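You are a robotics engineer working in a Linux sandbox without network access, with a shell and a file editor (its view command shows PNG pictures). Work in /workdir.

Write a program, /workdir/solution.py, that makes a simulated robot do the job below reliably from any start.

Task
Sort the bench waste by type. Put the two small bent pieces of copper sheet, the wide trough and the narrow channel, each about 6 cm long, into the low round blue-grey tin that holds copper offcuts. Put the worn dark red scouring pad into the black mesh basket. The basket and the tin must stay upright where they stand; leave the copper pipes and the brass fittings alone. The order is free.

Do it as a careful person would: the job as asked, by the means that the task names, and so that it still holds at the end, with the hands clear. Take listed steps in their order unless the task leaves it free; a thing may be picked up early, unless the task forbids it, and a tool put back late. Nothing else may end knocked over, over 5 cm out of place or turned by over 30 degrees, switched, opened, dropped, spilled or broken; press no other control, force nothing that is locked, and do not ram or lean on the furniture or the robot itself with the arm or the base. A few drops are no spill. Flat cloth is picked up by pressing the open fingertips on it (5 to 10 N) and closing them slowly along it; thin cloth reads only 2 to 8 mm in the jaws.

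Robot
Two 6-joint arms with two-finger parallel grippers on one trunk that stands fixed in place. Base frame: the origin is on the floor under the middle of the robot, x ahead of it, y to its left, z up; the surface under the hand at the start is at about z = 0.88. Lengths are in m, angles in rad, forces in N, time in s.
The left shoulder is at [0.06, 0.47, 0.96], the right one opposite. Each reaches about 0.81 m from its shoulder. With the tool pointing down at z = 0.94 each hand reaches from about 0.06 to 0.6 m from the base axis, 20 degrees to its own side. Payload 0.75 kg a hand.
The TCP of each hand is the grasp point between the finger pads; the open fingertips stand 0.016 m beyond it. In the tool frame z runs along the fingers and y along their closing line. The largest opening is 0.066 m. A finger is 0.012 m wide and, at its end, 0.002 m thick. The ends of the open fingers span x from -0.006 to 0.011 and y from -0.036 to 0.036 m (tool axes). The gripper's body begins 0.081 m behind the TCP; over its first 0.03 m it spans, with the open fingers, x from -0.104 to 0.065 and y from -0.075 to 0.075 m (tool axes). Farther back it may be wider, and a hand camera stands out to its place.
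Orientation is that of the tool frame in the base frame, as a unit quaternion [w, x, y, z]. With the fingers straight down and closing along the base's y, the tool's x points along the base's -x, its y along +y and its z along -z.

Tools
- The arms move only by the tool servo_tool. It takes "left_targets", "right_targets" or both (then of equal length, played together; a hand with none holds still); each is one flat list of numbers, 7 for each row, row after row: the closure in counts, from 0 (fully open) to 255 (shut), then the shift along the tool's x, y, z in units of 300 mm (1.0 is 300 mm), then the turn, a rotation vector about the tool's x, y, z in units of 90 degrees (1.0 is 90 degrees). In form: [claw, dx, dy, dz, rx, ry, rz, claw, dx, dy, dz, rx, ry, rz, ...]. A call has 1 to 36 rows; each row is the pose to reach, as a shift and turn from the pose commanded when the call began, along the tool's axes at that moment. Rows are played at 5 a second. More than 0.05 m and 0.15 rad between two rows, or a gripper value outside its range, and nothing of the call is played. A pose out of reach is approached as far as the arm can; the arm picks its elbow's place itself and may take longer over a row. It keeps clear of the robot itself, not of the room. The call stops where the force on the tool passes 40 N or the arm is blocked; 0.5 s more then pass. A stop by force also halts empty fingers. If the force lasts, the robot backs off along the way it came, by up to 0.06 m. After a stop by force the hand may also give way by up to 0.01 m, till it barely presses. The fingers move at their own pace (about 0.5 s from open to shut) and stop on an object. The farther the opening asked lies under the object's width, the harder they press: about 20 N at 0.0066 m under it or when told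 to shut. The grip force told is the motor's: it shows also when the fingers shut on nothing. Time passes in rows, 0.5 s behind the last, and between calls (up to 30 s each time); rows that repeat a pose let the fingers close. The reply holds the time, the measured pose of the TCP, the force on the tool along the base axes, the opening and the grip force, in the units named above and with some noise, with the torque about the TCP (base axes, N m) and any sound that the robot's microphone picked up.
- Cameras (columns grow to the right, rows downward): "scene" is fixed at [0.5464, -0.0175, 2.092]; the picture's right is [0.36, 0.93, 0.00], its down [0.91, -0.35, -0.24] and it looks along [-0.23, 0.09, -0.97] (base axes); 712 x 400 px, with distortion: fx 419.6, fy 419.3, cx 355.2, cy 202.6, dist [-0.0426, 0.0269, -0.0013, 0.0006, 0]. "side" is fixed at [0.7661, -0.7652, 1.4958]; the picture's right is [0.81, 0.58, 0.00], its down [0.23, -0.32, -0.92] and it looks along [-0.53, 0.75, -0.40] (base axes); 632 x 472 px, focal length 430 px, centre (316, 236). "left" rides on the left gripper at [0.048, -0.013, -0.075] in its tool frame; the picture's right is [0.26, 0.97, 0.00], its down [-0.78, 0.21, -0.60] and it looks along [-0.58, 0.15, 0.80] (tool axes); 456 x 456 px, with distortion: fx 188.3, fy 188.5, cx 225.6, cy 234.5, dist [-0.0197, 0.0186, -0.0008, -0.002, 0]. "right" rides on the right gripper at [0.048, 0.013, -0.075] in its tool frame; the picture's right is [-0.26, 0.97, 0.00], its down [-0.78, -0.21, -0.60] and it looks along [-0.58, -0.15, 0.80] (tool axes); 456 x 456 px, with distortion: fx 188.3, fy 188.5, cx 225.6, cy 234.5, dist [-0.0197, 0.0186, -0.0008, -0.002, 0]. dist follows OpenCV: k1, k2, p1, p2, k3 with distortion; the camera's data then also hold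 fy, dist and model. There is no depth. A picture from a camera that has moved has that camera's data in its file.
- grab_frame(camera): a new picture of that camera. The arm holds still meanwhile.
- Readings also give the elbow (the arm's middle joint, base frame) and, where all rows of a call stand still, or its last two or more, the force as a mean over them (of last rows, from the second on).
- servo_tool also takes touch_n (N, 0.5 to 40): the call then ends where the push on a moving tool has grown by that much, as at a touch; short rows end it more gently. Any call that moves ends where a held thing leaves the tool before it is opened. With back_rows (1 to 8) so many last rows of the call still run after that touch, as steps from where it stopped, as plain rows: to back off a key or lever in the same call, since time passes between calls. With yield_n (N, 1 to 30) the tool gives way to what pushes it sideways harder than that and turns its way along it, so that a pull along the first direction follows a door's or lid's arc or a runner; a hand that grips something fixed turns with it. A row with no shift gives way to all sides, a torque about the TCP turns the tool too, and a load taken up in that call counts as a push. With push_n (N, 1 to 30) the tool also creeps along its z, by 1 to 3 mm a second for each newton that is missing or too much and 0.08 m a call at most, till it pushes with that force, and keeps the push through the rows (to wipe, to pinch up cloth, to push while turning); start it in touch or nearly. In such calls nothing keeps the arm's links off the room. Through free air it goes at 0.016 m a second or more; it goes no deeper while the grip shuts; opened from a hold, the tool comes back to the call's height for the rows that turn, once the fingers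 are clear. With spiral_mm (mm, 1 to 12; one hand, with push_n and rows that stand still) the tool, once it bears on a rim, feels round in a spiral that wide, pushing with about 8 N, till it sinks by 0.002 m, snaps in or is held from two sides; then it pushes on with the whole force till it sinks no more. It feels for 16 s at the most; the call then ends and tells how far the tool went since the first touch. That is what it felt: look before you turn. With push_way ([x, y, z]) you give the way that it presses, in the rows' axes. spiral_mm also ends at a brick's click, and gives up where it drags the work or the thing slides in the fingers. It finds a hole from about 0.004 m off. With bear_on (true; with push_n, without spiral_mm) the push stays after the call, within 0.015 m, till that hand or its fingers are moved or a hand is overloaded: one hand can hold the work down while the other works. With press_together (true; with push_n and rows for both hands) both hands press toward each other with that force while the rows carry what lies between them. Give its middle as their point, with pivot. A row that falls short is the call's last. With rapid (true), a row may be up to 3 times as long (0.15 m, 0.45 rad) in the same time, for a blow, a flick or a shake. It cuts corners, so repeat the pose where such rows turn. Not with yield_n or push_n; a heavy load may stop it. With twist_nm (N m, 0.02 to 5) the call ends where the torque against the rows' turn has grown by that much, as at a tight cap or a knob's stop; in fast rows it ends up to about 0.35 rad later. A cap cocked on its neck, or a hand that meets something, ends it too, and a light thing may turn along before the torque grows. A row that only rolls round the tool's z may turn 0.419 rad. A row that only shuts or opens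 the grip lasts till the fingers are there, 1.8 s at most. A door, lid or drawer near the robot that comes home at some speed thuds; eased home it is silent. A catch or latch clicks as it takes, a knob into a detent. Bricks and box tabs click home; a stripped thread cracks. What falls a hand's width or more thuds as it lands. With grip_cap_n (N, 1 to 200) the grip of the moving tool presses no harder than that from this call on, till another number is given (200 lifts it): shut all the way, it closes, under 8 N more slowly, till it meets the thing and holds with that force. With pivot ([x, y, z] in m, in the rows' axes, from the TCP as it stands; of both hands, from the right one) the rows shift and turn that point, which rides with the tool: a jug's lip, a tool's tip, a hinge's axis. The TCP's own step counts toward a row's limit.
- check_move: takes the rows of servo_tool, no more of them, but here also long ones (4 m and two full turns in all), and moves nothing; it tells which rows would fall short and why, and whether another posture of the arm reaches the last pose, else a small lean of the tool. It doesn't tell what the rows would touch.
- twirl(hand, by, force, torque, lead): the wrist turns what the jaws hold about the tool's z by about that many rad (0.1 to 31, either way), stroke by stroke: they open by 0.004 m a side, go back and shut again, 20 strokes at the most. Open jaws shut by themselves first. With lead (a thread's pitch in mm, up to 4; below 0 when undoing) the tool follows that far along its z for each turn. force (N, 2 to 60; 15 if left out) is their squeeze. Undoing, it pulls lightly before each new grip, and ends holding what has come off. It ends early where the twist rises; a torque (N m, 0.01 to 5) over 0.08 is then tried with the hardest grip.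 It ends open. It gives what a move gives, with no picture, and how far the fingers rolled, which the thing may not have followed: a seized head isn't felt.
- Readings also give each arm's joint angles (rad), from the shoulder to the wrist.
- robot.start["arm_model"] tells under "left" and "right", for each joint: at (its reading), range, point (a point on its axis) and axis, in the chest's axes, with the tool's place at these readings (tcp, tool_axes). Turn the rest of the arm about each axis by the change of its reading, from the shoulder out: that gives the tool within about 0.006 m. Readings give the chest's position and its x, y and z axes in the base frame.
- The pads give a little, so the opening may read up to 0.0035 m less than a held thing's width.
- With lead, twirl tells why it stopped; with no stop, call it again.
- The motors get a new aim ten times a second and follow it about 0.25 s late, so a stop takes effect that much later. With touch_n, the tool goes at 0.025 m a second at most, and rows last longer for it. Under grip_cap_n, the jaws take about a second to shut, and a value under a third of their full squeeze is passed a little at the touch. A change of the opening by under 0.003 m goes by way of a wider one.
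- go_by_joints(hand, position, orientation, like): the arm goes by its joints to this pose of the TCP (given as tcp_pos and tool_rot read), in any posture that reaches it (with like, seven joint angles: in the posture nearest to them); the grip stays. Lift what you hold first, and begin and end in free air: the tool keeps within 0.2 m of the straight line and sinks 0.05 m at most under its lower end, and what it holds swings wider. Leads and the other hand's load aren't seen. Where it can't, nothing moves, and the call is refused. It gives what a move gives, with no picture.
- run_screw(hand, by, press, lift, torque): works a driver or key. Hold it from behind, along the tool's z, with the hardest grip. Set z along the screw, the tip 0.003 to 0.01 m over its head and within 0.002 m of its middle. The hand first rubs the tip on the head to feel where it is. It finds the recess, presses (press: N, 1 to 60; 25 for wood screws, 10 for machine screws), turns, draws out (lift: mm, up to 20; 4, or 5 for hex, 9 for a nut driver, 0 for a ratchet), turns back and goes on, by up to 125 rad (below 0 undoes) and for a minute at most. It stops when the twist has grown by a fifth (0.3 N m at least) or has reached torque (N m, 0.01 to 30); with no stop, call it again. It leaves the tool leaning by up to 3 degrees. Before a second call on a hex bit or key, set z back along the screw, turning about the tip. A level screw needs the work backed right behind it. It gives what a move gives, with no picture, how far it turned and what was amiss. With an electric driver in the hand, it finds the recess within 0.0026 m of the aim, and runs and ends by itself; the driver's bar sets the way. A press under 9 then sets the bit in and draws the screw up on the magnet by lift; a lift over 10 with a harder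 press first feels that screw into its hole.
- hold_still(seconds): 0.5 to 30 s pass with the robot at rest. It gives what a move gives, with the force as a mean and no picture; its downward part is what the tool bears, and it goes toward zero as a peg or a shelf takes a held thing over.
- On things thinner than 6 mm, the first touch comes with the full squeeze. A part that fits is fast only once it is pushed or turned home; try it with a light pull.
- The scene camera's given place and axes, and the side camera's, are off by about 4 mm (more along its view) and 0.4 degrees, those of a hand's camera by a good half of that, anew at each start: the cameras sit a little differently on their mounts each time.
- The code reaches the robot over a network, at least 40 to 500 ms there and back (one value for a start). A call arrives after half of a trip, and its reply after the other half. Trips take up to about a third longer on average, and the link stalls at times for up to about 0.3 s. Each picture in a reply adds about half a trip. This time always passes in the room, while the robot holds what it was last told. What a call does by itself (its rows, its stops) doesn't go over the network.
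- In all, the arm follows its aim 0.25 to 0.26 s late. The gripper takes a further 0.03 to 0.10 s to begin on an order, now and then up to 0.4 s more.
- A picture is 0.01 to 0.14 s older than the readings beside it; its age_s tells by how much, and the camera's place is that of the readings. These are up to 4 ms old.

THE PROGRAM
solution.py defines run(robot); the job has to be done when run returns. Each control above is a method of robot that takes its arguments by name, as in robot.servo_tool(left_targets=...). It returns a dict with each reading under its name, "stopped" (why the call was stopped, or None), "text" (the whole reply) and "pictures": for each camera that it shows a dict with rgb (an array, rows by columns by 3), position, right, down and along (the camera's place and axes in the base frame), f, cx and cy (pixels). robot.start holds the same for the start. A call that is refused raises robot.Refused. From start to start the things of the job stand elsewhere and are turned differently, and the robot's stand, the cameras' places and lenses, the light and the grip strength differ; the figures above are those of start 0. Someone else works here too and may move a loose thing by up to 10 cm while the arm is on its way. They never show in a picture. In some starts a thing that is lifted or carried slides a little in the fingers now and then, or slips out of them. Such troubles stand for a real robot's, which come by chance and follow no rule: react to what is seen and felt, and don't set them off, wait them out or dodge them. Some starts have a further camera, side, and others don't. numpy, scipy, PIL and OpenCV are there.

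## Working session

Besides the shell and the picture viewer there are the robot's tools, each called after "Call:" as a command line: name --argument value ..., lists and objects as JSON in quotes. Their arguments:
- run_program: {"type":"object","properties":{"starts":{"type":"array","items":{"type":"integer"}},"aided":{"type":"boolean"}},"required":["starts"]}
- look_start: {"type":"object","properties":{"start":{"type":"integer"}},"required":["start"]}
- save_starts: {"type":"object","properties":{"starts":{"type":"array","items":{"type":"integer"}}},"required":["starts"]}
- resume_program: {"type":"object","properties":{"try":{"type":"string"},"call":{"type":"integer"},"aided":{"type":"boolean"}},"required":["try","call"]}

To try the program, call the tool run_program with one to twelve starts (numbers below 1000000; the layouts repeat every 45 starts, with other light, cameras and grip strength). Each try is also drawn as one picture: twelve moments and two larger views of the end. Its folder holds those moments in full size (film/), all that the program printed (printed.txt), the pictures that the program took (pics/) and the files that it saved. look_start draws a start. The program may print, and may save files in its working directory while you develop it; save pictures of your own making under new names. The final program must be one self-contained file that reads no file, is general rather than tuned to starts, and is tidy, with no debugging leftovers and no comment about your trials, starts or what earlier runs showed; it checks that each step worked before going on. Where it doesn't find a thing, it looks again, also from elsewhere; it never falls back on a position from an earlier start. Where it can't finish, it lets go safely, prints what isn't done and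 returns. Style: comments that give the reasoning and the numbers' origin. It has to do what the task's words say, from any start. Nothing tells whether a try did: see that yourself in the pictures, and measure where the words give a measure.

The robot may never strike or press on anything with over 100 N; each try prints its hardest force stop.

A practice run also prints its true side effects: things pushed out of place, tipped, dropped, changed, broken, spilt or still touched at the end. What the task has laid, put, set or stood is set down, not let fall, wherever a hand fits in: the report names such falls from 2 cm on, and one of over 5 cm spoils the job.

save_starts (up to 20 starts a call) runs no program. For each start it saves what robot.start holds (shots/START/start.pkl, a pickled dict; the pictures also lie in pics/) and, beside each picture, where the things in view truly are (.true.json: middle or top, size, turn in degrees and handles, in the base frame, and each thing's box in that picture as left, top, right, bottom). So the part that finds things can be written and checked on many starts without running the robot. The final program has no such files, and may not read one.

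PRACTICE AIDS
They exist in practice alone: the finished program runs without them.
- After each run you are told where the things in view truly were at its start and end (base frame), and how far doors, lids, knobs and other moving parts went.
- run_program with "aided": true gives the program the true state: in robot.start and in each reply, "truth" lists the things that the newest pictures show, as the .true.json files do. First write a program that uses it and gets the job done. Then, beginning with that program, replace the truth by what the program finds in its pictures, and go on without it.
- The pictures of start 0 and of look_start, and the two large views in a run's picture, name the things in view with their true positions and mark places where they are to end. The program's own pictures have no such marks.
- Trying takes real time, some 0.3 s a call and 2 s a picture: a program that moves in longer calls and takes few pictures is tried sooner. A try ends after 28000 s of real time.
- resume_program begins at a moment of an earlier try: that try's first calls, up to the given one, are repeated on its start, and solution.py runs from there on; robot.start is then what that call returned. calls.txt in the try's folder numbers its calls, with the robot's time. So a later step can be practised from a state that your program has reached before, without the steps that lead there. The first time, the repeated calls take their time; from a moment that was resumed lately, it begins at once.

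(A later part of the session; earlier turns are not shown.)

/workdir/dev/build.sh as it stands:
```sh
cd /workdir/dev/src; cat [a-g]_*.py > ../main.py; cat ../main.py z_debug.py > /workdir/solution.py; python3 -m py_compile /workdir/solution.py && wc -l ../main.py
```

Call:
run_program --starts '[282,283,284,285,286,287,288,289,290,291,292,293]' --aided true

```text
start 282: the program ran to its end; ended at 186 s after 99 calls; force stops 0; side effects: none; picture: runs/054_start282/film.png
truly, at the start (base frame, m): copper trough middle [0.582, -0.071, 0.884], turned -82.0 degrees; scrap tin middle [0.364, -0.281, 0.903], turned 113.0 degrees; copper channel middle [0.513, -0.135, 0.884], turned 169.0 degrees; scouring pad middle [0.332, -0.097, 0.886]; waste paper basket middle [0.404, 0.268, 1.025], turned -84.0 degrees; wire brush middle [0.31, 0.57, 0.9], turned -88.0 degrees; pipe offcut middle [0.348, -0.288, 0.887], turned 113.0 degrees; pipe offcut middle [0.363, -0.281, 0.887], turned 113.0 degrees; pipe offcut middle [0.379, -0.274, 0.887], turned 113.0 degrees; copper boiler plate middle [0.549, 0.51, 0.883], turned -90.0 degrees; union nut on the gauge pipe middle [0.533, -0.256, 0.886], turned -89.0 degrees; steel parts tray middle [0.59, -0.61, 0.891], turned 0.0 degrees; steel cab side middle [0.547, 0.68, 0.881], turned -90.0 degrees; pressure gauge middle [0.602, -0.267, 0.89], turned -89.0 degrees; bent copper pipe middle [0.61, -0.333, 0.887], turned -90.0 degrees; pen middle [0.35, -0.83, 0.885], turned -85.0 degrees
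truly, at the end (base frame, m): copper trough middle [0.367, -0.287, 0.895], turned -43.0 degrees; scrap tin middle [0.364, -0.281, 0.903], turned 113.0 degrees; copper channel middle [0.356, -0.281, 0.896], turned -170.0 degrees; scouring pad middle [0.359, 0.286, 0.89]; waste paper basket middle [0.404, 0.268, 1.025], turned -84.0 degrees; wire brush middle [0.31, 0.57, 0.9], turned -88.0 degrees; vice jaw middle [0.264, 0.9, 0.948], slid to 0.0 (shut 0.0, open 0.08); pen middle [0.35, -0.83, 0.885], turned -85.0 degrees
truly, parts that move: vice jaw slides from 0 (shut) to 80 (open) mm: 0 at the start, 0 to 0 on the way, 0 at the end; valve adjuster turns from -180 (shut) to 180 (open) degrees: 0 at the start, 0 to 0 on the way, -0 at the end; valve adjuster turns from -180 (shut) to 180 (open) degrees: 0 at the start, 0 to 0 on the way, 0 at the end; valve adjuster turns from -180 (shut) to 180 (open) degrees: -0 at the start, -0 to -0 on the way, -0 at the end; timer dial turns from 0 (shut) to 120 (open) degrees: 0 at the start, 0 to 0 on the way, 0 at the end; valve lever turns from 0 (shut) to 60 (open) degrees: -0 at the start, -0 to -0 on the way, -0 at the end
All sorted.

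start 283: the program ran to its end; ended at 213 s after 129 calls; force stops 0; side effects: none; picture: runs/054_start283/film.png
truly, at the start (base frame, m): copper trough middle [0.61, -0.007, 0.884], turned 30.0 degrees; scrap tin middle [0.387, -0.219, 0.903], turned 130.0 degrees; copper channel middle [0.577, -0.087, 0.884], turned -34.0 degrees; scouring pad middle [0.488, -0.086, 0.886]; waste paper basket middle [0.456, 0.203, 1.025], turned -92.0 degrees; wire brush middle [0.36, 0.62, 0.9], turned -88.0 degrees; pipe offcut middle [0.373, -0.23, 0.887], turned 130.0 degrees; pipe offcut middle [0.386, -0.219, 0.887], turned 130.0 degrees; pipe offcut middle [0.399, -0.208, 0.887], turned 130.0 degrees; copper boiler plate middle [0.599, 0.56, 0.883], turned -90.0 degrees; pen middle [0.4, -0.78, 0.885], turned -85.0 degrees; steel parts tray middle [0.64, -0.56, 0.891], turned 0.0 degrees
truly, at the end (base frame, m): copper trough middle [0.387, -0.22, 0.894], turned 11.0 degrees; scrap tin middle [0.387, -0.22, 0.903], turned 130.0 degrees; copper channel middle [0.384, -0.218, 0.903], turned -12.0 degrees; scouring pad middle [0.461, 0.179, 0.89]; waste paper basket middle [0.456, 0.203, 1.025], turned -92.0 degrees; wire brush middle [0.36, 0.62, 0.9], turned -88.0 degrees; pen middle [0.4, -0.78, 0.885], turned -85.0 degrees
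truly, parts that move: valve adjuster turns from -180 (shut) to 180 (open) degrees: 0 at the start, 0 to 0 on the way, 0 at the end; valve adjuster turns from -180 (shut) to 180 (open) degrees: -0 at the start, -0 to -0 on the way, -0 at the end; valve adjuster turns from -180 (shut) to 180 (open) degrees: -0 at the start, -0 to -0 on the way, -0 at the end
All sorted.

start 284: the program ran to its end; ended at 243 s after 121 calls; force stops 0; side effects: none; picture: runs/054_start284/film.png
truly, at the start (base frame, m): copper trough middle [0.508, -0.049, 0.884], turned -88.0 degrees; scrap tin middle [0.256, -0.245, 0.903], turned 52.0 degrees; copper channel middle [0.464, 0.021, 0.884], turned -39.0 degrees; scouring pad middle [0.313, 0.023, 0.886]; waste paper basket middle [0.383, 0.255, 1.025], turned -177.0 degrees; wire brush middle [0.26, 0.62, 0.9], turned -88.0 degrees; pipe offcut middle [0.269, -0.255, 0.887], turned 52.0 degrees; copper boiler plate middle [0.499, 0.56, 0.883], turned -90.0 degrees; pipe offcut middle [0.256, -0.244, 0.887], turned 52.0 degrees; pipe offcut middle [0.242, -0.234, 0.887], turned 52.0 degrees; steel parts tray middle [0.54, -0.56, 0.891], turned 0.0 degrees; union nut on the bent pipe middle [0.525, -0.264, 0.885], turned -90.0 degrees; pen middle [0.3, -0.78, 0.885], turned -85.0 degrees; index card middle [0.385, -0.765, 0.88], turned -87.0 degrees; timer dial middle [0.621, 0.586, 0.918], turned to 0.0 degrees (shut 0.0, open 120.0); steel cab side middle [0.497, 0.73, 0.881], turned -90.0 degrees
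truly, at the end (base frame, m): copper trough middle [0.262, -0.252, 0.894], turned -34.0 degrees; scrap tin middle [0.256, -0.245, 0.903], turned 52.0 degrees; copper channel middle [0.253, -0.25, 0.896], turned 13.0 degrees; scouring pad middle [0.327, 0.253, 0.89]; waste paper basket middle [0.383, 0.255, 1.025], turned -177.0 degrees; wire brush middle [0.26, 0.62, 0.9], turned -88.0 degrees; pen middle [0.3, -0.78, 0.885], turned -85.0 degrees; copper boiler plate middle [0.499, 0.56, 0.883], turned -90.0 degrees; index card middle [0.385, -0.765, 0.88], turned -87.0 degrees; pump lever middle [0.584, -0.78, 1.033], turned to -0.0 degrees (shut 0.0, open 30.0); steel cab side middle [0.497, 0.73, 0.881], turned -90.0 degrees; steel parts tray middle [0.54, -0.56, 0.891], turned 0.0 degrees
truly, parts that move: timer dial turns from 0 (shut) to 120 (open) degrees: 0 at the start, 0 to 0 on the way, 0 at the end; pump lever turns from 0 (shut) to 30 (open) degrees: -0 at the start, -0 to -0 on the way, -0 at the end; valve adjuster turns from -180 (shut) to 180 (open) degrees: 0 at the start, 0 to 0 on the way, -0 at the end; valve adjuster turns from -180 (shut) to 180 (open) degrees: 0 at the start, 0 to 0 on the way, 0 at the end; valve adjuster turns from -180 (shut) to 180 (open) degrees: -0 at the start, -0 to -0 on the way, -0 at the end; valve spindle slides from 0 (shut) to 2 (open) mm: -0 at the start, -0 to -0 on the way, -0 at the end
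All sorted.

start 285: the program ran to its end; ended at 174 s after 99 calls; force stops 0; side effects: none; picture: runs/054_start285/film.png
truly, at the start (base frame, m): copper trough middle [0.486, -0.071, 0.884], turned -167.0 degrees; scrap tin middle [0.394, -0.278, 0.903], turned 98.0 degrees; copper channel middle [0.546, -0.162, 0.884], turned 70.0 degrees; scouring pad middle [0.292, -0.117, 0.886]; waste paper basket middle [0.392, 0.174, 1.025], turned 72.0 degrees; wire brush middle [0.26, 0.52, 0.9], turned -88.0 degrees; copper boiler plate middle [0.499, 0.46, 0.883], turned -90.0 degrees; pipe offcut middle [0.377, -0.28, 0.887], turned 98.0 degrees; pipe offcut middle [0.393, -0.278, 0.887], turned 98.0 degrees; pipe offcut middle [0.41, -0.275, 0.887], turned 98.0 degrees; union nut on the bent pipe middle [0.525, -0.364, 0.885], turned -90.0 degrees; steel cab side middle [0.497, 0.63, 0.881], turned -90.0 degrees; pressure gauge middle [0.552, -0.317, 0.89], turned -89.0 degrees; bent copper pipe middle [0.56, -0.383, 0.887], turned -90.0 degrees; thick copper pipe middle [0.544, -0.295, 0.887], turned -90.0 degrees; timer dial middle [0.621, 0.486, 0.918], turned to 0.0 degrees (shut 0.0, open 120.0)
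truly, at the end (base frame, m): copper trough middle [0.397, -0.282, 0.893], turned 178.0 degrees; scrap tin middle [0.394, -0.278, 0.903], turned 98.0 degrees; copper channel middle [0.391, -0.281, 0.895], turned 49.0 degrees; scouring pad middle [0.372, 0.205, 0.89]; waste paper basket middle [0.392, 0.174, 1.025], turned 72.0 degrees; wire brush middle [0.26, 0.52, 0.9], turned -88.0 degrees; vice jaw middle [0.214, 0.85, 0.948], slid to 0.0 (shut 0.0, open 0.08); steel cab side middle [0.497, 0.63, 0.881], turned -90.0 degrees; copper boiler plate middle [0.499, 0.46, 0.883], turned -90.0 degrees; vice screw bar middle [0.135, 0.85, 0.926], turned to 0.0 degrees (shut 0.0, open 200.0); steel parts tray middle [0.54, -0.66, 0.891], turned 0.0 degrees
truly, parts that move: timer dial turns from 0 (shut) to 120 (open) degrees: 0 at the start, 0 to 0 on the way, 0 at the end; vice jaw slides from 0 (shut) to 80 (open) mm: 0 at the start, 0 to 0 on the way, 0 at the end; vice screw bar turns from 0 (shut) to 200 (open) degrees: 0 at the start, 0 to 0 on the way, 0 at the end; bath lid turns from 0 (shut) to 105 (open) degrees: -0 at the start, -0 to -0 on the way, -0 at the end; start button slides from 0 (shut) to 3 (open) mm: -0 at the start, -0 to -0 on the way, -0 at the end; valve adjuster turns from -180 (shut) to 180 (open) degrees: 0 at the start, 0 to 0 on the way, 0 at the end; valve adjuster turns from -180 (shut) to 180 (open) degrees: -0 at the start, -0 to -0 on the way, -0 at the end; valve adjuster turns from -180 (shut) to 180 (open) degrees: 0 at the start, 0 to 0 on the way, -0 at the end
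All sorted.

start 286: the program ran to its end; ended at 149 s after 102 calls; force stops 0; side effects: none; picture: runs/054_start286/film.png
truly, at the start (base frame, m): copper trough middle [0.46, -0.036, 0.884], turned -93.0 degrees; scrap tin middle [0.333, -0.301, 0.903], turned 159.0 degrees; copper channel middle [0.548, -0.091, 0.884], turned -172.0 degrees; scouring pad middle [0.254, -0.156, 0.886]; waste paper basket middle [0.376, 0.234, 1.025], turned 99.0 degrees; wire brush middle [0.26, 0.57, 0.9], turned -88.0 degrees; pipe offcut middle [0.326, -0.317, 0.887], turned 159.0 degrees; pipe offcut middle [0.332, -0.301, 0.887], turned 159.0 degrees; pipe offcut middle [0.338, -0.285, 0.887], turned 159.0 degrees; copper boiler plate middle [0.499, 0.51, 0.883], turned -90.0 degrees; union nut on the bent pipe middle [0.525, -0.314, 0.885], turned -90.0 degrees; steel parts tray middle [0.54, -0.61, 0.891], turned 0.0 degrees; steel cab side middle [0.497, 0.68, 0.881], turned -90.0 degrees; timer dial middle [0.621, 0.536, 0.918], turned to 0.0 degrees (shut 0.0, open 120.0); bent copper pipe middle [0.56, -0.333, 0.887], turned -90.0 degrees; pressure gauge middle [0.552, -0.267, 0.89], turned -89.0 degrees
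truly, at the end (base frame, m): copper trough middle [0.332, -0.292, 0.889], turned -70.0 degrees; scrap tin middle [0.333, -0.301, 0.903], turned 159.0 degrees; copper channel middle [0.326, -0.292, 0.892], turned 170.0 degrees; scouring pad middle [0.342, 0.25, 0.89]; waste paper basket middle [0.376, 0.234, 1.025], turned 99.0 degrees; wire brush middle [0.26, 0.57, 0.9], turned -88.0 degrees; copper boiler plate middle [0.499, 0.51, 0.883], turned -90.0 degrees; steel cab side middle [0.497, 0.68, 0.881], turned -90.0 degrees; pen middle [0.3, -0.83, 0.885], turned -85.0 degrees; vice jaw middle [0.214, 0.9, 0.948], slid to 0.0 (shut 0.0, open 0.08); pipe offcut middle [0.326, -0.317, 0.887], turned 159.0 degrees; steel parts tray middle [0.54, -0.61, 0.891], turned 0.0 degrees; index card middle [0.385, -0.815, 0.88], turned -87.0 degrees
truly, parts that move: timer dial turns from 0 (shut) to 120 (open) degrees: 0 at the start, 0 to 0 on the way, 0 at the end; vice jaw slides from 0 (shut) to 80 (open) mm: 0 at the start, 0 to 0 on the way, 0 at the end; pump lever turns from 0 (shut) to 30 (open) degrees: -0 at the start, -0 to -0 on the way, -0 at the end; valve adjuster turns from -180 (shut) to 180 (open) degrees: 0 at the start, 0 to 0 on the way, 0 at the end; valve adjuster turns from -180 (shut) to 180 (open) degrees: -0 at the start, -0 to -0 on the way, -0 at the end; valve adjuster turns from -180 (shut) to 180 (open) degrees: 0 at the start, 0 to 0 on the way, 0 at the end; valve lever turns from 0 (shut) to 60 (open) degrees: -0 at the start, -0 to -0 on the way, -0 at the end
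All sorted.

start 287: the program ran to its end; ended at 224 s after 133 calls; force stops 0; side effects: none; picture: runs/054_start287/film.png
truly, at the start (base frame, m): copper trough middle [0.502, -0.011, 0.884], turned -101.0 degrees; scrap tin middle [0.288, -0.369, 0.903], turned 109.0 degrees; copper channel middle [0.483, -0.148, 0.884], turned -109.0 degrees; scouring pad middle [0.386, -0.126, 0.886]; waste paper basket middle [0.413, 0.195, 1.025], turned 12.0 degrees; wire brush middle [0.26, 0.52, 0.9], turned -88.0 degrees; pipe offcut middle [0.271, -0.374, 0.887], turned 109.0 degrees; pipe offcut middle [0.287, -0.369, 0.887], turned 109.0 degrees; pipe offcut middle [0.303, -0.363, 0.887], turned 109.0 degrees; copper boiler plate middle [0.499, 0.46, 0.883], turned -90.0 degrees; union nut on the bent pipe middle [0.525, -0.364, 0.885], turned -90.0 degrees; steel cab side middle [0.497, 0.63, 0.881], turned -90.0 degrees; pressure gauge middle [0.552, -0.317, 0.89], turned -89.0 degrees; bent copper pipe middle [0.56, -0.383, 0.887], turned -90.0 degrees; thick copper pipe middle [0.544, -0.295, 0.887], turned -90.0 degrees; timer dial middle [0.621, 0.486, 0.918], turned to 0.0 degrees (shut 0.0, open 120.0)
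truly, at the end (base frame, m): copper trough middle [0.299, -0.364, 0.895], turned 175.0 degrees; scrap tin middle [0.295, -0.365, 0.903], turned 108.0 degrees; copper channel middle [0.304, -0.37, 0.896], turned -133.0 degrees; scouring pad middle [0.386, 0.233, 0.89]; waste paper basket middle [0.413, 0.195, 1.025], turned 12.0 degrees; wire brush middle [0.26, 0.52, 0.9], turned -88.0 degrees; vice jaw middle [0.214, 0.85, 0.948], slid to 0.0 (shut 0.0, open 0.08); steel cab side middle [0.497, 0.63, 0.881], turned -90.0 degrees; copper boiler plate middle [0.499, 0.46, 0.883], turned -90.0 degrees; vice screw bar middle [0.135, 0.85, 0.926], turned to 0.0 degrees (shut 0.0, open 200.0); steel parts tray middle [0.54, -0.66, 0.891], turned 0.0 degrees
truly, parts that move: timer dial turns from 0 (shut) to 120 (open) degrees: 0 at the start, 0 to 0 on the way, 0 at the end; vice jaw slides from 0 (shut) to 80 (open) mm: 0 at the start, 0 to 0 on the way, 0 at the end; vice screw bar turns from 0 (shut) to 200 (open) degrees: 0 at the start, 0 to 0 on the way, 0 at the end; valve adjuster turns from -180 (shut) to 180 (open) degrees: 0 at the start, 0 to 0 on the way, 0 at the end; valve adjuster turns from -180 (shut) to 180 (open) degrees: -0 at the start, -0 to -0 on the way, -0 at the end; bath lid turns from 0 (shut) to 105 (open) degrees: -0 at the start, -0 to -0 on the way, -0 at the end; valve adjuster turns from -180 (shut) to 180 (open) degrees: -0 at the start, -0 to -0 on the way, -0 at the end; valve spindle slides from 0 (shut) to 2 (open) mm: -0 at the start, -0 to -0 on the way, -0 at the end
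All sorted.

start 288: the program ran to its end; ended at 218 s after 129 calls; force stops 0; side effects: none; picture: runs/054_start288/film.png
truly, at the start (base frame, m): copper trough middle [0.589, -0.14, 0.884], turned 86.0 degrees; scrap tin middle [0.374, -0.277, 0.903], turned 151.0 degrees; copper channel middle [0.566, -0.065, 0.884], turned -71.0 degrees; scouring pad middle [0.493, -0.092, 0.886]; waste paper basket middle [0.498, 0.16, 1.025], turned -6.0 degrees; wire brush middle [0.36, 0.52, 0.9], turned -88.0 degrees; pipe offcut middle [0.365, -0.292, 0.887], turned 151.0 degrees; pipe offcut middle [0.373, -0.277, 0.887], turned 151.0 degrees; pipe offcut middle [0.382, -0.262, 0.887], turned 151.0 degrees; copper boiler plate middle [0.599, 0.46, 0.883], turned -90.0 degrees; union nut on the gauge pipe middle [0.583, -0.306, 0.886], turned -89.0 degrees; steel cab side middle [0.597, 0.63, 0.881], turned -90.0 degrees; vice jaw middle [0.314, 0.85, 0.948], slid to 0.0 (shut 0.0, open 0.08); union nut on the bent pipe middle [0.625, -0.364, 0.885], turned -90.0 degrees; vice screw bar middle [0.235, 0.85, 0.926], turned to 0.0 degrees (shut 0.0, open 200.0)
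truly, at the end (base frame, m): copper trough middle [0.37, -0.277, 0.889], turned 117.0 degrees; scrap tin middle [0.373, -0.277, 0.903], turned 151.0 degrees; copper channel middle [0.371, -0.279, 0.897], turned -103.0 degrees; scouring pad middle [0.474, 0.197, 0.89]; waste paper basket middle [0.498, 0.16, 1.025], turned -6.0 degrees; wire brush middle [0.36, 0.52, 0.9], turned -88.0 degrees; vice jaw middle [0.314, 0.85, 0.948], slid to 0.0 (shut 0.0, open 0.08); vice screw bar middle [0.235, 0.85, 0.926], turned to 0.0 degrees (shut 0.0, open 200.0)
truly, parts that move: vice jaw slides from 0 (shut) to 80 (open) mm: 0 at the start, 0 to 0 on the way, 0 at the end; vice screw bar turns from 0 (shut) to 200 (open) degrees: 0 at the start, 0 to 0 on the way, 0 at the end; timer dial turns from 0 (shut) to 120 (open) degrees: 0 at the start, 0 to 0 on the way, 0 at the end; bath lid turns from 0 (shut) to 105 (open) degrees: -0 at the start, -0 to -0 on the way, -0 at the end; valve adjuster turns from -180 (shut) to 180 (open) degrees: 0 at the start, 0 to 0 on the way, 0 at the end; valve adjuster turns from -180 (shut) to 180 (open) degrees: -0 at the start, -0 to -0 on the way, -0 at the end; valve adjuster turns from -180 (shut) to 180 (open) degrees: 0 at the start, 0 to 0 on the way, 0 at the end
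All sorted.

start 289: the program ran to its end; ended at 196 s after 119 calls; force stops 0; side effects: none; picture: runs/054_start289/film.png
truly, at the start (base frame, m): copper trough middle [0.584, -0.068, 0.884], turned 121.0 degrees; scrap tin middle [0.417, -0.301, 0.903], turned -63.0 degrees; copper channel middle [0.658, -0.195, 0.884], turned 6.0 degrees; scouring pad middle [0.426, -0.088, 0.886]; waste paper basket middle [0.472, 0.177, 1.025], turned -148.0 degrees; wire brush middle [0.36, 0.52, 0.9], turned -88.0 degrees; pipe offcut middle [0.418, -0.301, 0.887], turned -63.0 degrees; pipe offcut middle [0.433, -0.293, 0.887], turned -63.0 degrees; copper boiler plate middle [0.599, 0.46, 0.883], turned -90.0 degrees; steel cab side middle [0.597, 0.63, 0.881], turned -90.0 degrees; vice jaw middle [0.314, 0.85, 0.948], slid to 0.0 (shut 0.0, open 0.08); union nut on the bent pipe middle [0.625, -0.364, 0.885], turned -90.0 degrees; vice screw bar middle [0.235, 0.85, 0.926], turned to 0.0 degrees (shut 0.0, open 200.0)
truly, at the end (base frame, m): copper trough middle [0.413, -0.291, 0.895], turned 129.0 degrees; scrap tin middle [0.416, -0.301, 0.903], turned -63.0 degrees; copper channel middle [0.414, -0.302, 0.896], turned 2.0 degrees; scouring pad middle [0.432, 0.188, 0.89]; waste paper basket middle [0.472, 0.177, 1.025], turned -148.0 degrees; wire brush middle [0.36, 0.52, 0.9], turned -88.0 degrees; vice jaw middle [0.314, 0.85, 0.948], slid to 0.0 (shut 0.0, open 0.08); vice screw bar middle [0.235, 0.85, 0.926], turned to 0.0 degrees (shut 0.0, open 200.0)
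truly, parts that move: vice jaw slides from 0 (shut) to 80 (open) mm: 0 at the start, 0 to 0 on the way, 0 at the end; vice screw bar turns from 0 (shut) to 200 (open) degrees: 0 at the start, 0 to 0 on the way, 0 at the end; valve adjuster turns from -180 (shut) to 180 (open) degrees: 0 at the start, 0 to 0 on the way, 0 at the end; valve adjuster turns from -180 (shut) to 180 (open) degrees: -0 at the start, -0 to -0 on the way, -0 at the end; valve adjuster turns from -180 (shut) to 180 (open) degrees: 0 at the start, 0 to 0 on the way, -0 at the end; timer dial turns from 0 (shut) to 120 (open) degrees: 0 at the start, 0 to 0 on the way, 0 at the end; bath lid turns from 0 (shut) to 105 (open) degrees: -0 at the start, -0 to -0 on the way, -0 at the end
Looking again: no channel where it was seen.
All sorted.

start 290: the program ran to its end; ended at 139 s after 90 calls; force stops 0; side effects: none; picture: runs/054_start290/film.png
truly, at the start (base frame, m): copper trough middle [0.605, -0.165, 0.884], turned -87.0 degrees; scrap tin middle [0.346, -0.278, 0.903], turned -134.0 degrees; copper channel middle [0.526, -0.165, 0.884], turned 147.0 degrees; scouring pad middle [0.387, -0.141, 0.886]; waste paper basket middle [0.49, 0.126, 1.025], turned -169.0 degrees; wire brush middle [0.31, 0.47, 0.9], turned -88.0 degrees; pipe offcut middle [0.358, -0.29, 0.887], turned -134.0 degrees; pipe offcut middle [0.346, -0.279, 0.887], turned -134.0 degrees; pipe offcut middle [0.334, -0.267, 0.887], turned -134.0 degrees; copper boiler plate middle [0.549, 0.41, 0.883], turned -90.0 degrees; union nut on the gauge pipe middle [0.533, -0.356, 0.886], turned -89.0 degrees; steel cab side middle [0.547, 0.58, 0.881], turned -90.0 degrees; union nut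 on the bent pipe middle [0.575, -0.414, 0.885], turned -90.0 degrees; vice jaw middle [0.264, 0.8, 0.948], slid to 0.0 (shut 0.0, open 0.08); pressure gauge middle [0.602, -0.367, 0.89], turned -89.0 degrees; thick copper pipe middle [0.594, -0.345, 0.887], turned -90.0 degrees
truly, at the end (base frame, m): copper trough middle [0.34, -0.277, 0.893], turned -55.0 degrees; scrap tin middle [0.346, -0.278, 0.903], turned -134.0 degrees; copper channel middle [0.342, -0.278, 0.895], turned 174.0 degrees; scouring pad middle [0.445, 0.131, 0.89]; waste paper basket middle [0.49, 0.126, 1.025], turned -169.0 degrees; wire brush middle [0.31, 0.47, 0.9], turned -88.0 degrees; vice screw bar middle [0.185, 0.8, 0.926], turned to 0.0 degrees (shut 0.0, open 200.0); steel cab side middle [0.547, 0.58, 0.881], turned -90.0 degrees
truly, parts that move: vice jaw slides from 0 (shut) to 80 (open) mm: 0 at the start, 0 to 0 on the way, 0 at the end; vice screw bar turns from 0 (shut) to 200 (open) degrees: 0 at the start, 0 to 0 on the way, 0 at the end; valve adjuster turns from -180 (shut) to 180 (open) degrees: 0 at the start, 0 to 0 on the way, -0 at the end; timer dial turns from 0 (shut) to 120 (open) degrees: 0 at the start, 0 to 0 on the way, 0 at the end; start button slides from 0 (shut) to 3 (open) mm: -0 at the start, -0 to -0 on the way, -0 at the end; bath lid turns from 0 (shut) to 105 (open) degrees: -0 at the start, -0 to -0 on the way, -0 at the end; valve lever turns from 0 (shut) to 60 (open) degrees: -0 at the start, -0 to -0 on the way, -0 at the end; valve adjuster turns from -180 (shut) to 180 (open) degrees: 0 at the start, 0 to 0 on the way, 0 at the end
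All sorted.

start 291: the program ran to its end; ended at 191 s after 111 calls; force stops 0; side effects: none; picture: runs/054_start291/film.png
truly, at the start (base frame, m): copper trough middle [0.55, -0.174, 0.884], turned 91.0 degrees; scrap tin middle [0.371, -0.346, 0.903], turned 35.0 degrees; copper channel middle [0.504, -0.088, 0.884], turned 166.0 degrees; scouring pad middle [0.283, -0.163, 0.886]; waste paper basket middle [0.425, 0.107, 1.025], turned 12.0 degrees; wire brush middle [0.26, 0.52, 0.9], turned -88.0 degrees; pipe offcut middle [0.381, -0.359, 0.887], turned 35.0 degrees; pipe offcut middle [0.371, -0.345, 0.887], turned 35.0 degrees; pipe offcut middle [0.361, -0.331, 0.887], turned 35.0 degrees; copper boiler plate middle [0.499, 0.46, 0.883], turned -90.0 degrees; union nut on the bent pipe middle [0.525, -0.364, 0.885], turned -90.0 degrees; steel cab side middle [0.497, 0.63, 0.881], turned -90.0 degrees; pressure gauge middle [0.552, -0.317, 0.89], turned -89.0 degrees; bent copper pipe middle [0.56, -0.383, 0.887], turned -90.0 degrees; thick copper pipe middle [0.544, -0.295, 0.887], turned -90.0 degrees; timer dial middle [0.621, 0.486, 0.918], turned to 0.0 degrees (shut 0.0, open 120.0)
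truly, at the end (base frame, m): copper trough middle [0.365, -0.346, 0.893], turned 109.0 degrees; scrap tin middle [0.371, -0.346, 0.903], turned 35.0 degrees; copper channel middle [0.366, -0.34, 0.899], turned -168.0 degrees; scouring pad middle [0.442, 0.155, 0.89]; waste paper basket middle [0.425, 0.107, 1.025], turned 12.0 degrees; wire brush middle [0.26, 0.52, 0.9], turned -88.0 degrees; vice jaw middle [0.214, 0.85, 0.948], slid to 0.0 (shut 0.0, open 0.08); steel cab side middle [0.497, 0.63, 0.881], turned -90.0 degrees; pipe offcut middle [0.385, -0.357, 0.887], turned 22.0 degrees; pipe offcut middle [0.373, -0.346, 0.887], turned 34.0 degrees; pipe offcut middle [0.363, -0.332, 0.887], turned 35.0 degrees; copper boiler plate middle [0.499, 0.46, 0.883], turned -90.0 degrees; steel parts tray middle [0.54, -0.66, 0.891], turned 0.0 degrees
truly, parts that move: timer dial turns from 0 (shut) to 120 (open) degrees: 0 at the start, 0 to 0 on the way, 0 at the end; vice jaw slides from 0 (shut) to 80 (open) mm: 0 at the start, 0 to 0 on the way, 0 at the end; vice screw bar turns from 0 (shut) to 200 (open) degrees: 0 at the start, 0 to 0 on the way, 0 at the end; bath lid turns from 0 (shut) to 105 (open) degrees: -0 at the start, -0 to -0 on the way, -0 at the end; start button slides from 0 (shut) to 3 (open) mm: -0 at the start, -0 to -0 on the way, -0 at the end; valve adjuster turns from -180 (shut) to 180 (open) degrees: 0 at the start, 0 to 0 on the way, -0 at the end; valve adjuster turns from -180 (shut) to 180 (open) degrees: 0 at the start, 0 to 0 on the way, 0 at the end; valve adjuster turns from -180 (shut) to 180 (open) degrees: -0 at the start, -0 to -0 on the way, -0 at the end
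All sorted.

start 292: the program ran to its end; ended at 430 s after 260 calls; force stops 0; side effects: none; picture: runs/054_start292/film.png
truly, at the start (base frame, m): copper trough middle [0.572, 0.208, 0.884], turned 148.0 degrees; scrap tin middle [0.433, -0.145, 0.903], turned -100.0 degrees; copper channel middle [0.593, 0.074, 0.884], turned 171.0 degrees; scouring pad middle [0.382, 0.173, 0.886]; waste paper basket middle [0.457, 0.476, 1.025], turned -5.0 degrees; pen middle [0.35, -0.63, 0.885], turned -85.0 degrees; index card middle [0.435, -0.615, 0.88], turned -87.0 degrees; wire brush middle [0.31, 0.77, 0.9], turned -88.0 degrees; pump lever middle [0.634, -0.63, 1.033], turned to -0.0 degrees (shut 0.0, open 30.0); rubber stamp middle [0.42, -0.75, 0.919], turned -80.0 degrees; steel parts tray middle [0.59, -0.41, 0.891], turned 0.0 degrees; blanking plug middle [0.645, -0.535, 0.916], turned -90.0 degrees; copper boiler plate middle [0.549, 0.71, 0.883], turned -90.0 degrees; pipe offcut middle [0.417, -0.143, 0.887], turned -100.0 degrees; pipe offcut middle [0.433, -0.145, 0.887], turned -100.0 degrees; pipe offcut middle [0.45, -0.148, 0.887], turned -100.0 degrees
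truly, at the end (base frame, m): copper trough middle [0.428, -0.146, 0.893], turned 78.0 degrees; scrap tin middle [0.433, -0.145, 0.903], turned -100.0 degrees; copper channel middle [0.429, -0.14, 0.895], turned 123.0 degrees; scouring pad middle [0.495, 0.481, 0.89]; waste paper basket middle [0.53, 0.5, 1.025], turned -4.0 degrees; pen middle [0.35, -0.63, 0.885], turned -85.0 degrees; wire brush middle [0.31, 0.77, 0.9], turned -88.0 degrees; index card middle [0.435, -0.615, 0.88], turned -87.0 degrees; rubber stamp middle [0.42, -0.75, 0.919], turned -80.0 degrees; pump lever middle [0.634, -0.63, 1.033], turned to -0.0 degrees (shut 0.0, open 30.0)
truly, parts that move: pump lever turns from 0 (shut) to 30 (open) degrees: -0 at the start, -0 to -0 on the way, -0 at the end; release lever turns from 0 (shut) to 90 (open) degrees: 0 at the start, 0 to 0 on the way, 0 at the end; valve adjuster turns from -180 (shut) to 180 (open) degrees: 0 at the start, 0 to 0 on the way, -0 at the end; valve adjuster turns from -180 (shut) to 180 (open) degrees: 0 at the start, 0 to 0 on the way, 0 at the end; valve adjuster turns from -180 (shut) to 180 (open) degrees: -0 at the start, -0 to -0 on the way, -0 at the end; timer dial turns from 0 (shut) to 120 (open) degrees: 0 at the start, 0 to 0 on the way, 0 at the end; start button slides from 0 (shut) to 3 (open) mm: -0 at the start, -0 to -0 on the way, -0 at the end; bath lid turns from 0 (shut) to 105 (open) degrees: -0 at the start, -0 to -0 on the way, -0 at the end
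All sorted.

start 293: the program ran to its end; ended at 265 s after 170 calls; force stops 0; side effects: none; picture: runs/054_start293/film.png
truly, at the start (base frame, m): copper trough middle [0.555, -0.036, 0.884], turned -23.0 degrees; scrap tin middle [0.373, -0.297, 0.903], turned -69.0 degrees; copper channel middle [0.535, -0.127, 0.884], turned -127.0 degrees; scouring pad middle [0.4, 0.03, 0.886]; waste paper basket middle [0.383, 0.258, 1.025], turned -9.0 degrees; wire brush middle [0.31, 0.57, 0.9], turned -88.0 degrees; pipe offcut middle [0.358, -0.303, 0.887], turned -69.0 degrees; pipe offcut middle [0.374, -0.297, 0.887], turned -69.0 degrees; pipe offcut middle [0.389, -0.291, 0.887], turned -69.0 degrees; copper boiler plate middle [0.549, 0.51, 0.883], turned -90.0 degrees; union nut on the bent pipe middle [0.575, -0.314, 0.885], turned -90.0 degrees; union nut on the gauge pipe middle [0.533, -0.256, 0.886], turned -89.0 degrees; steel parts tray middle [0.59, -0.61, 0.891], turned 0.0 degrees; steel cab side middle [0.547, 0.68, 0.881], turned -90.0 degrees; pressure gauge middle [0.602, -0.267, 0.89], turned -89.0 degrees; bent copper pipe middle [0.61, -0.333, 0.887], turned -90.0 degrees
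truly, at the end (base frame, m): copper trough middle [0.373, -0.303, 0.893], turned -31.0 degrees; scrap tin middle [0.373, -0.297, 0.903], turned -69.0 degrees; copper channel middle [0.375, -0.308, 0.9], turned -123.0 degrees; scouring pad middle [0.362, 0.273, 0.89]; waste paper basket middle [0.383, 0.258, 1.025], turned -9.0 degrees; wire brush middle [0.31, 0.57, 0.9], turned -88.0 degrees; vice jaw middle [0.264, 0.9, 0.948], slid to 0.0 (shut 0.0, open 0.08); pen middle [0.35, -0.83, 0.885], turned -85.0 degrees
truly, parts that move: vice jaw slides from 0 (shut) to 80 (open) mm: 0 at the start, 0 to 0 on the way, 0 at the end; valve adjuster turns from -180 (shut) to 180 (open) degrees: -0 at the start, -0 to -0 on the way, -0 at the end; valve adjuster turns from -180 (shut) to 180 (open) degrees: 0 at the start, 0 to 0 on the way, 0 at the end; valve adjuster turns from -180 (shut) to 180 (open) degrees: -0 at the start, -0 to -0 on the way, -0 at the end; valve lever turns from 0 (shut) to 60 (open) degrees: -0 at the start, -0 to -0 on the way, -0 at the end; timer dial turns from 0 (shut) to 120 (open) degrees: 0 at the start, 0 to 0 on the way, 0 at the end; valve spindle slides from 0 (shut) to 2 (open) mm: -0 at the start, -0 to -0 on the way, -0 at the end
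Carrying the channel: stopped in row 5 (right hand): the held thing left the tool; the commanded pose is now the measured one.
Looking again: the channel was not delivered.
Carrying the channel: stopped in row 5 (right hand): the held thing left the tool; the commanded pose is now the measured one.
Looking again: the channel was not delivered.
All sorted.
```

```bash
cd /workdir; ls; sh dev/build.sh; wc -l dev/main.py; awk 'length>100' dev/main.py; ls runs | tail -5
```

```text
__pycache__
dev
pics
runs
shots
solution.py
start0
view
1334 ../main.py
1334 dev/main.py
054_start289
054_start290
054_start291
054_start292
054_start293
```

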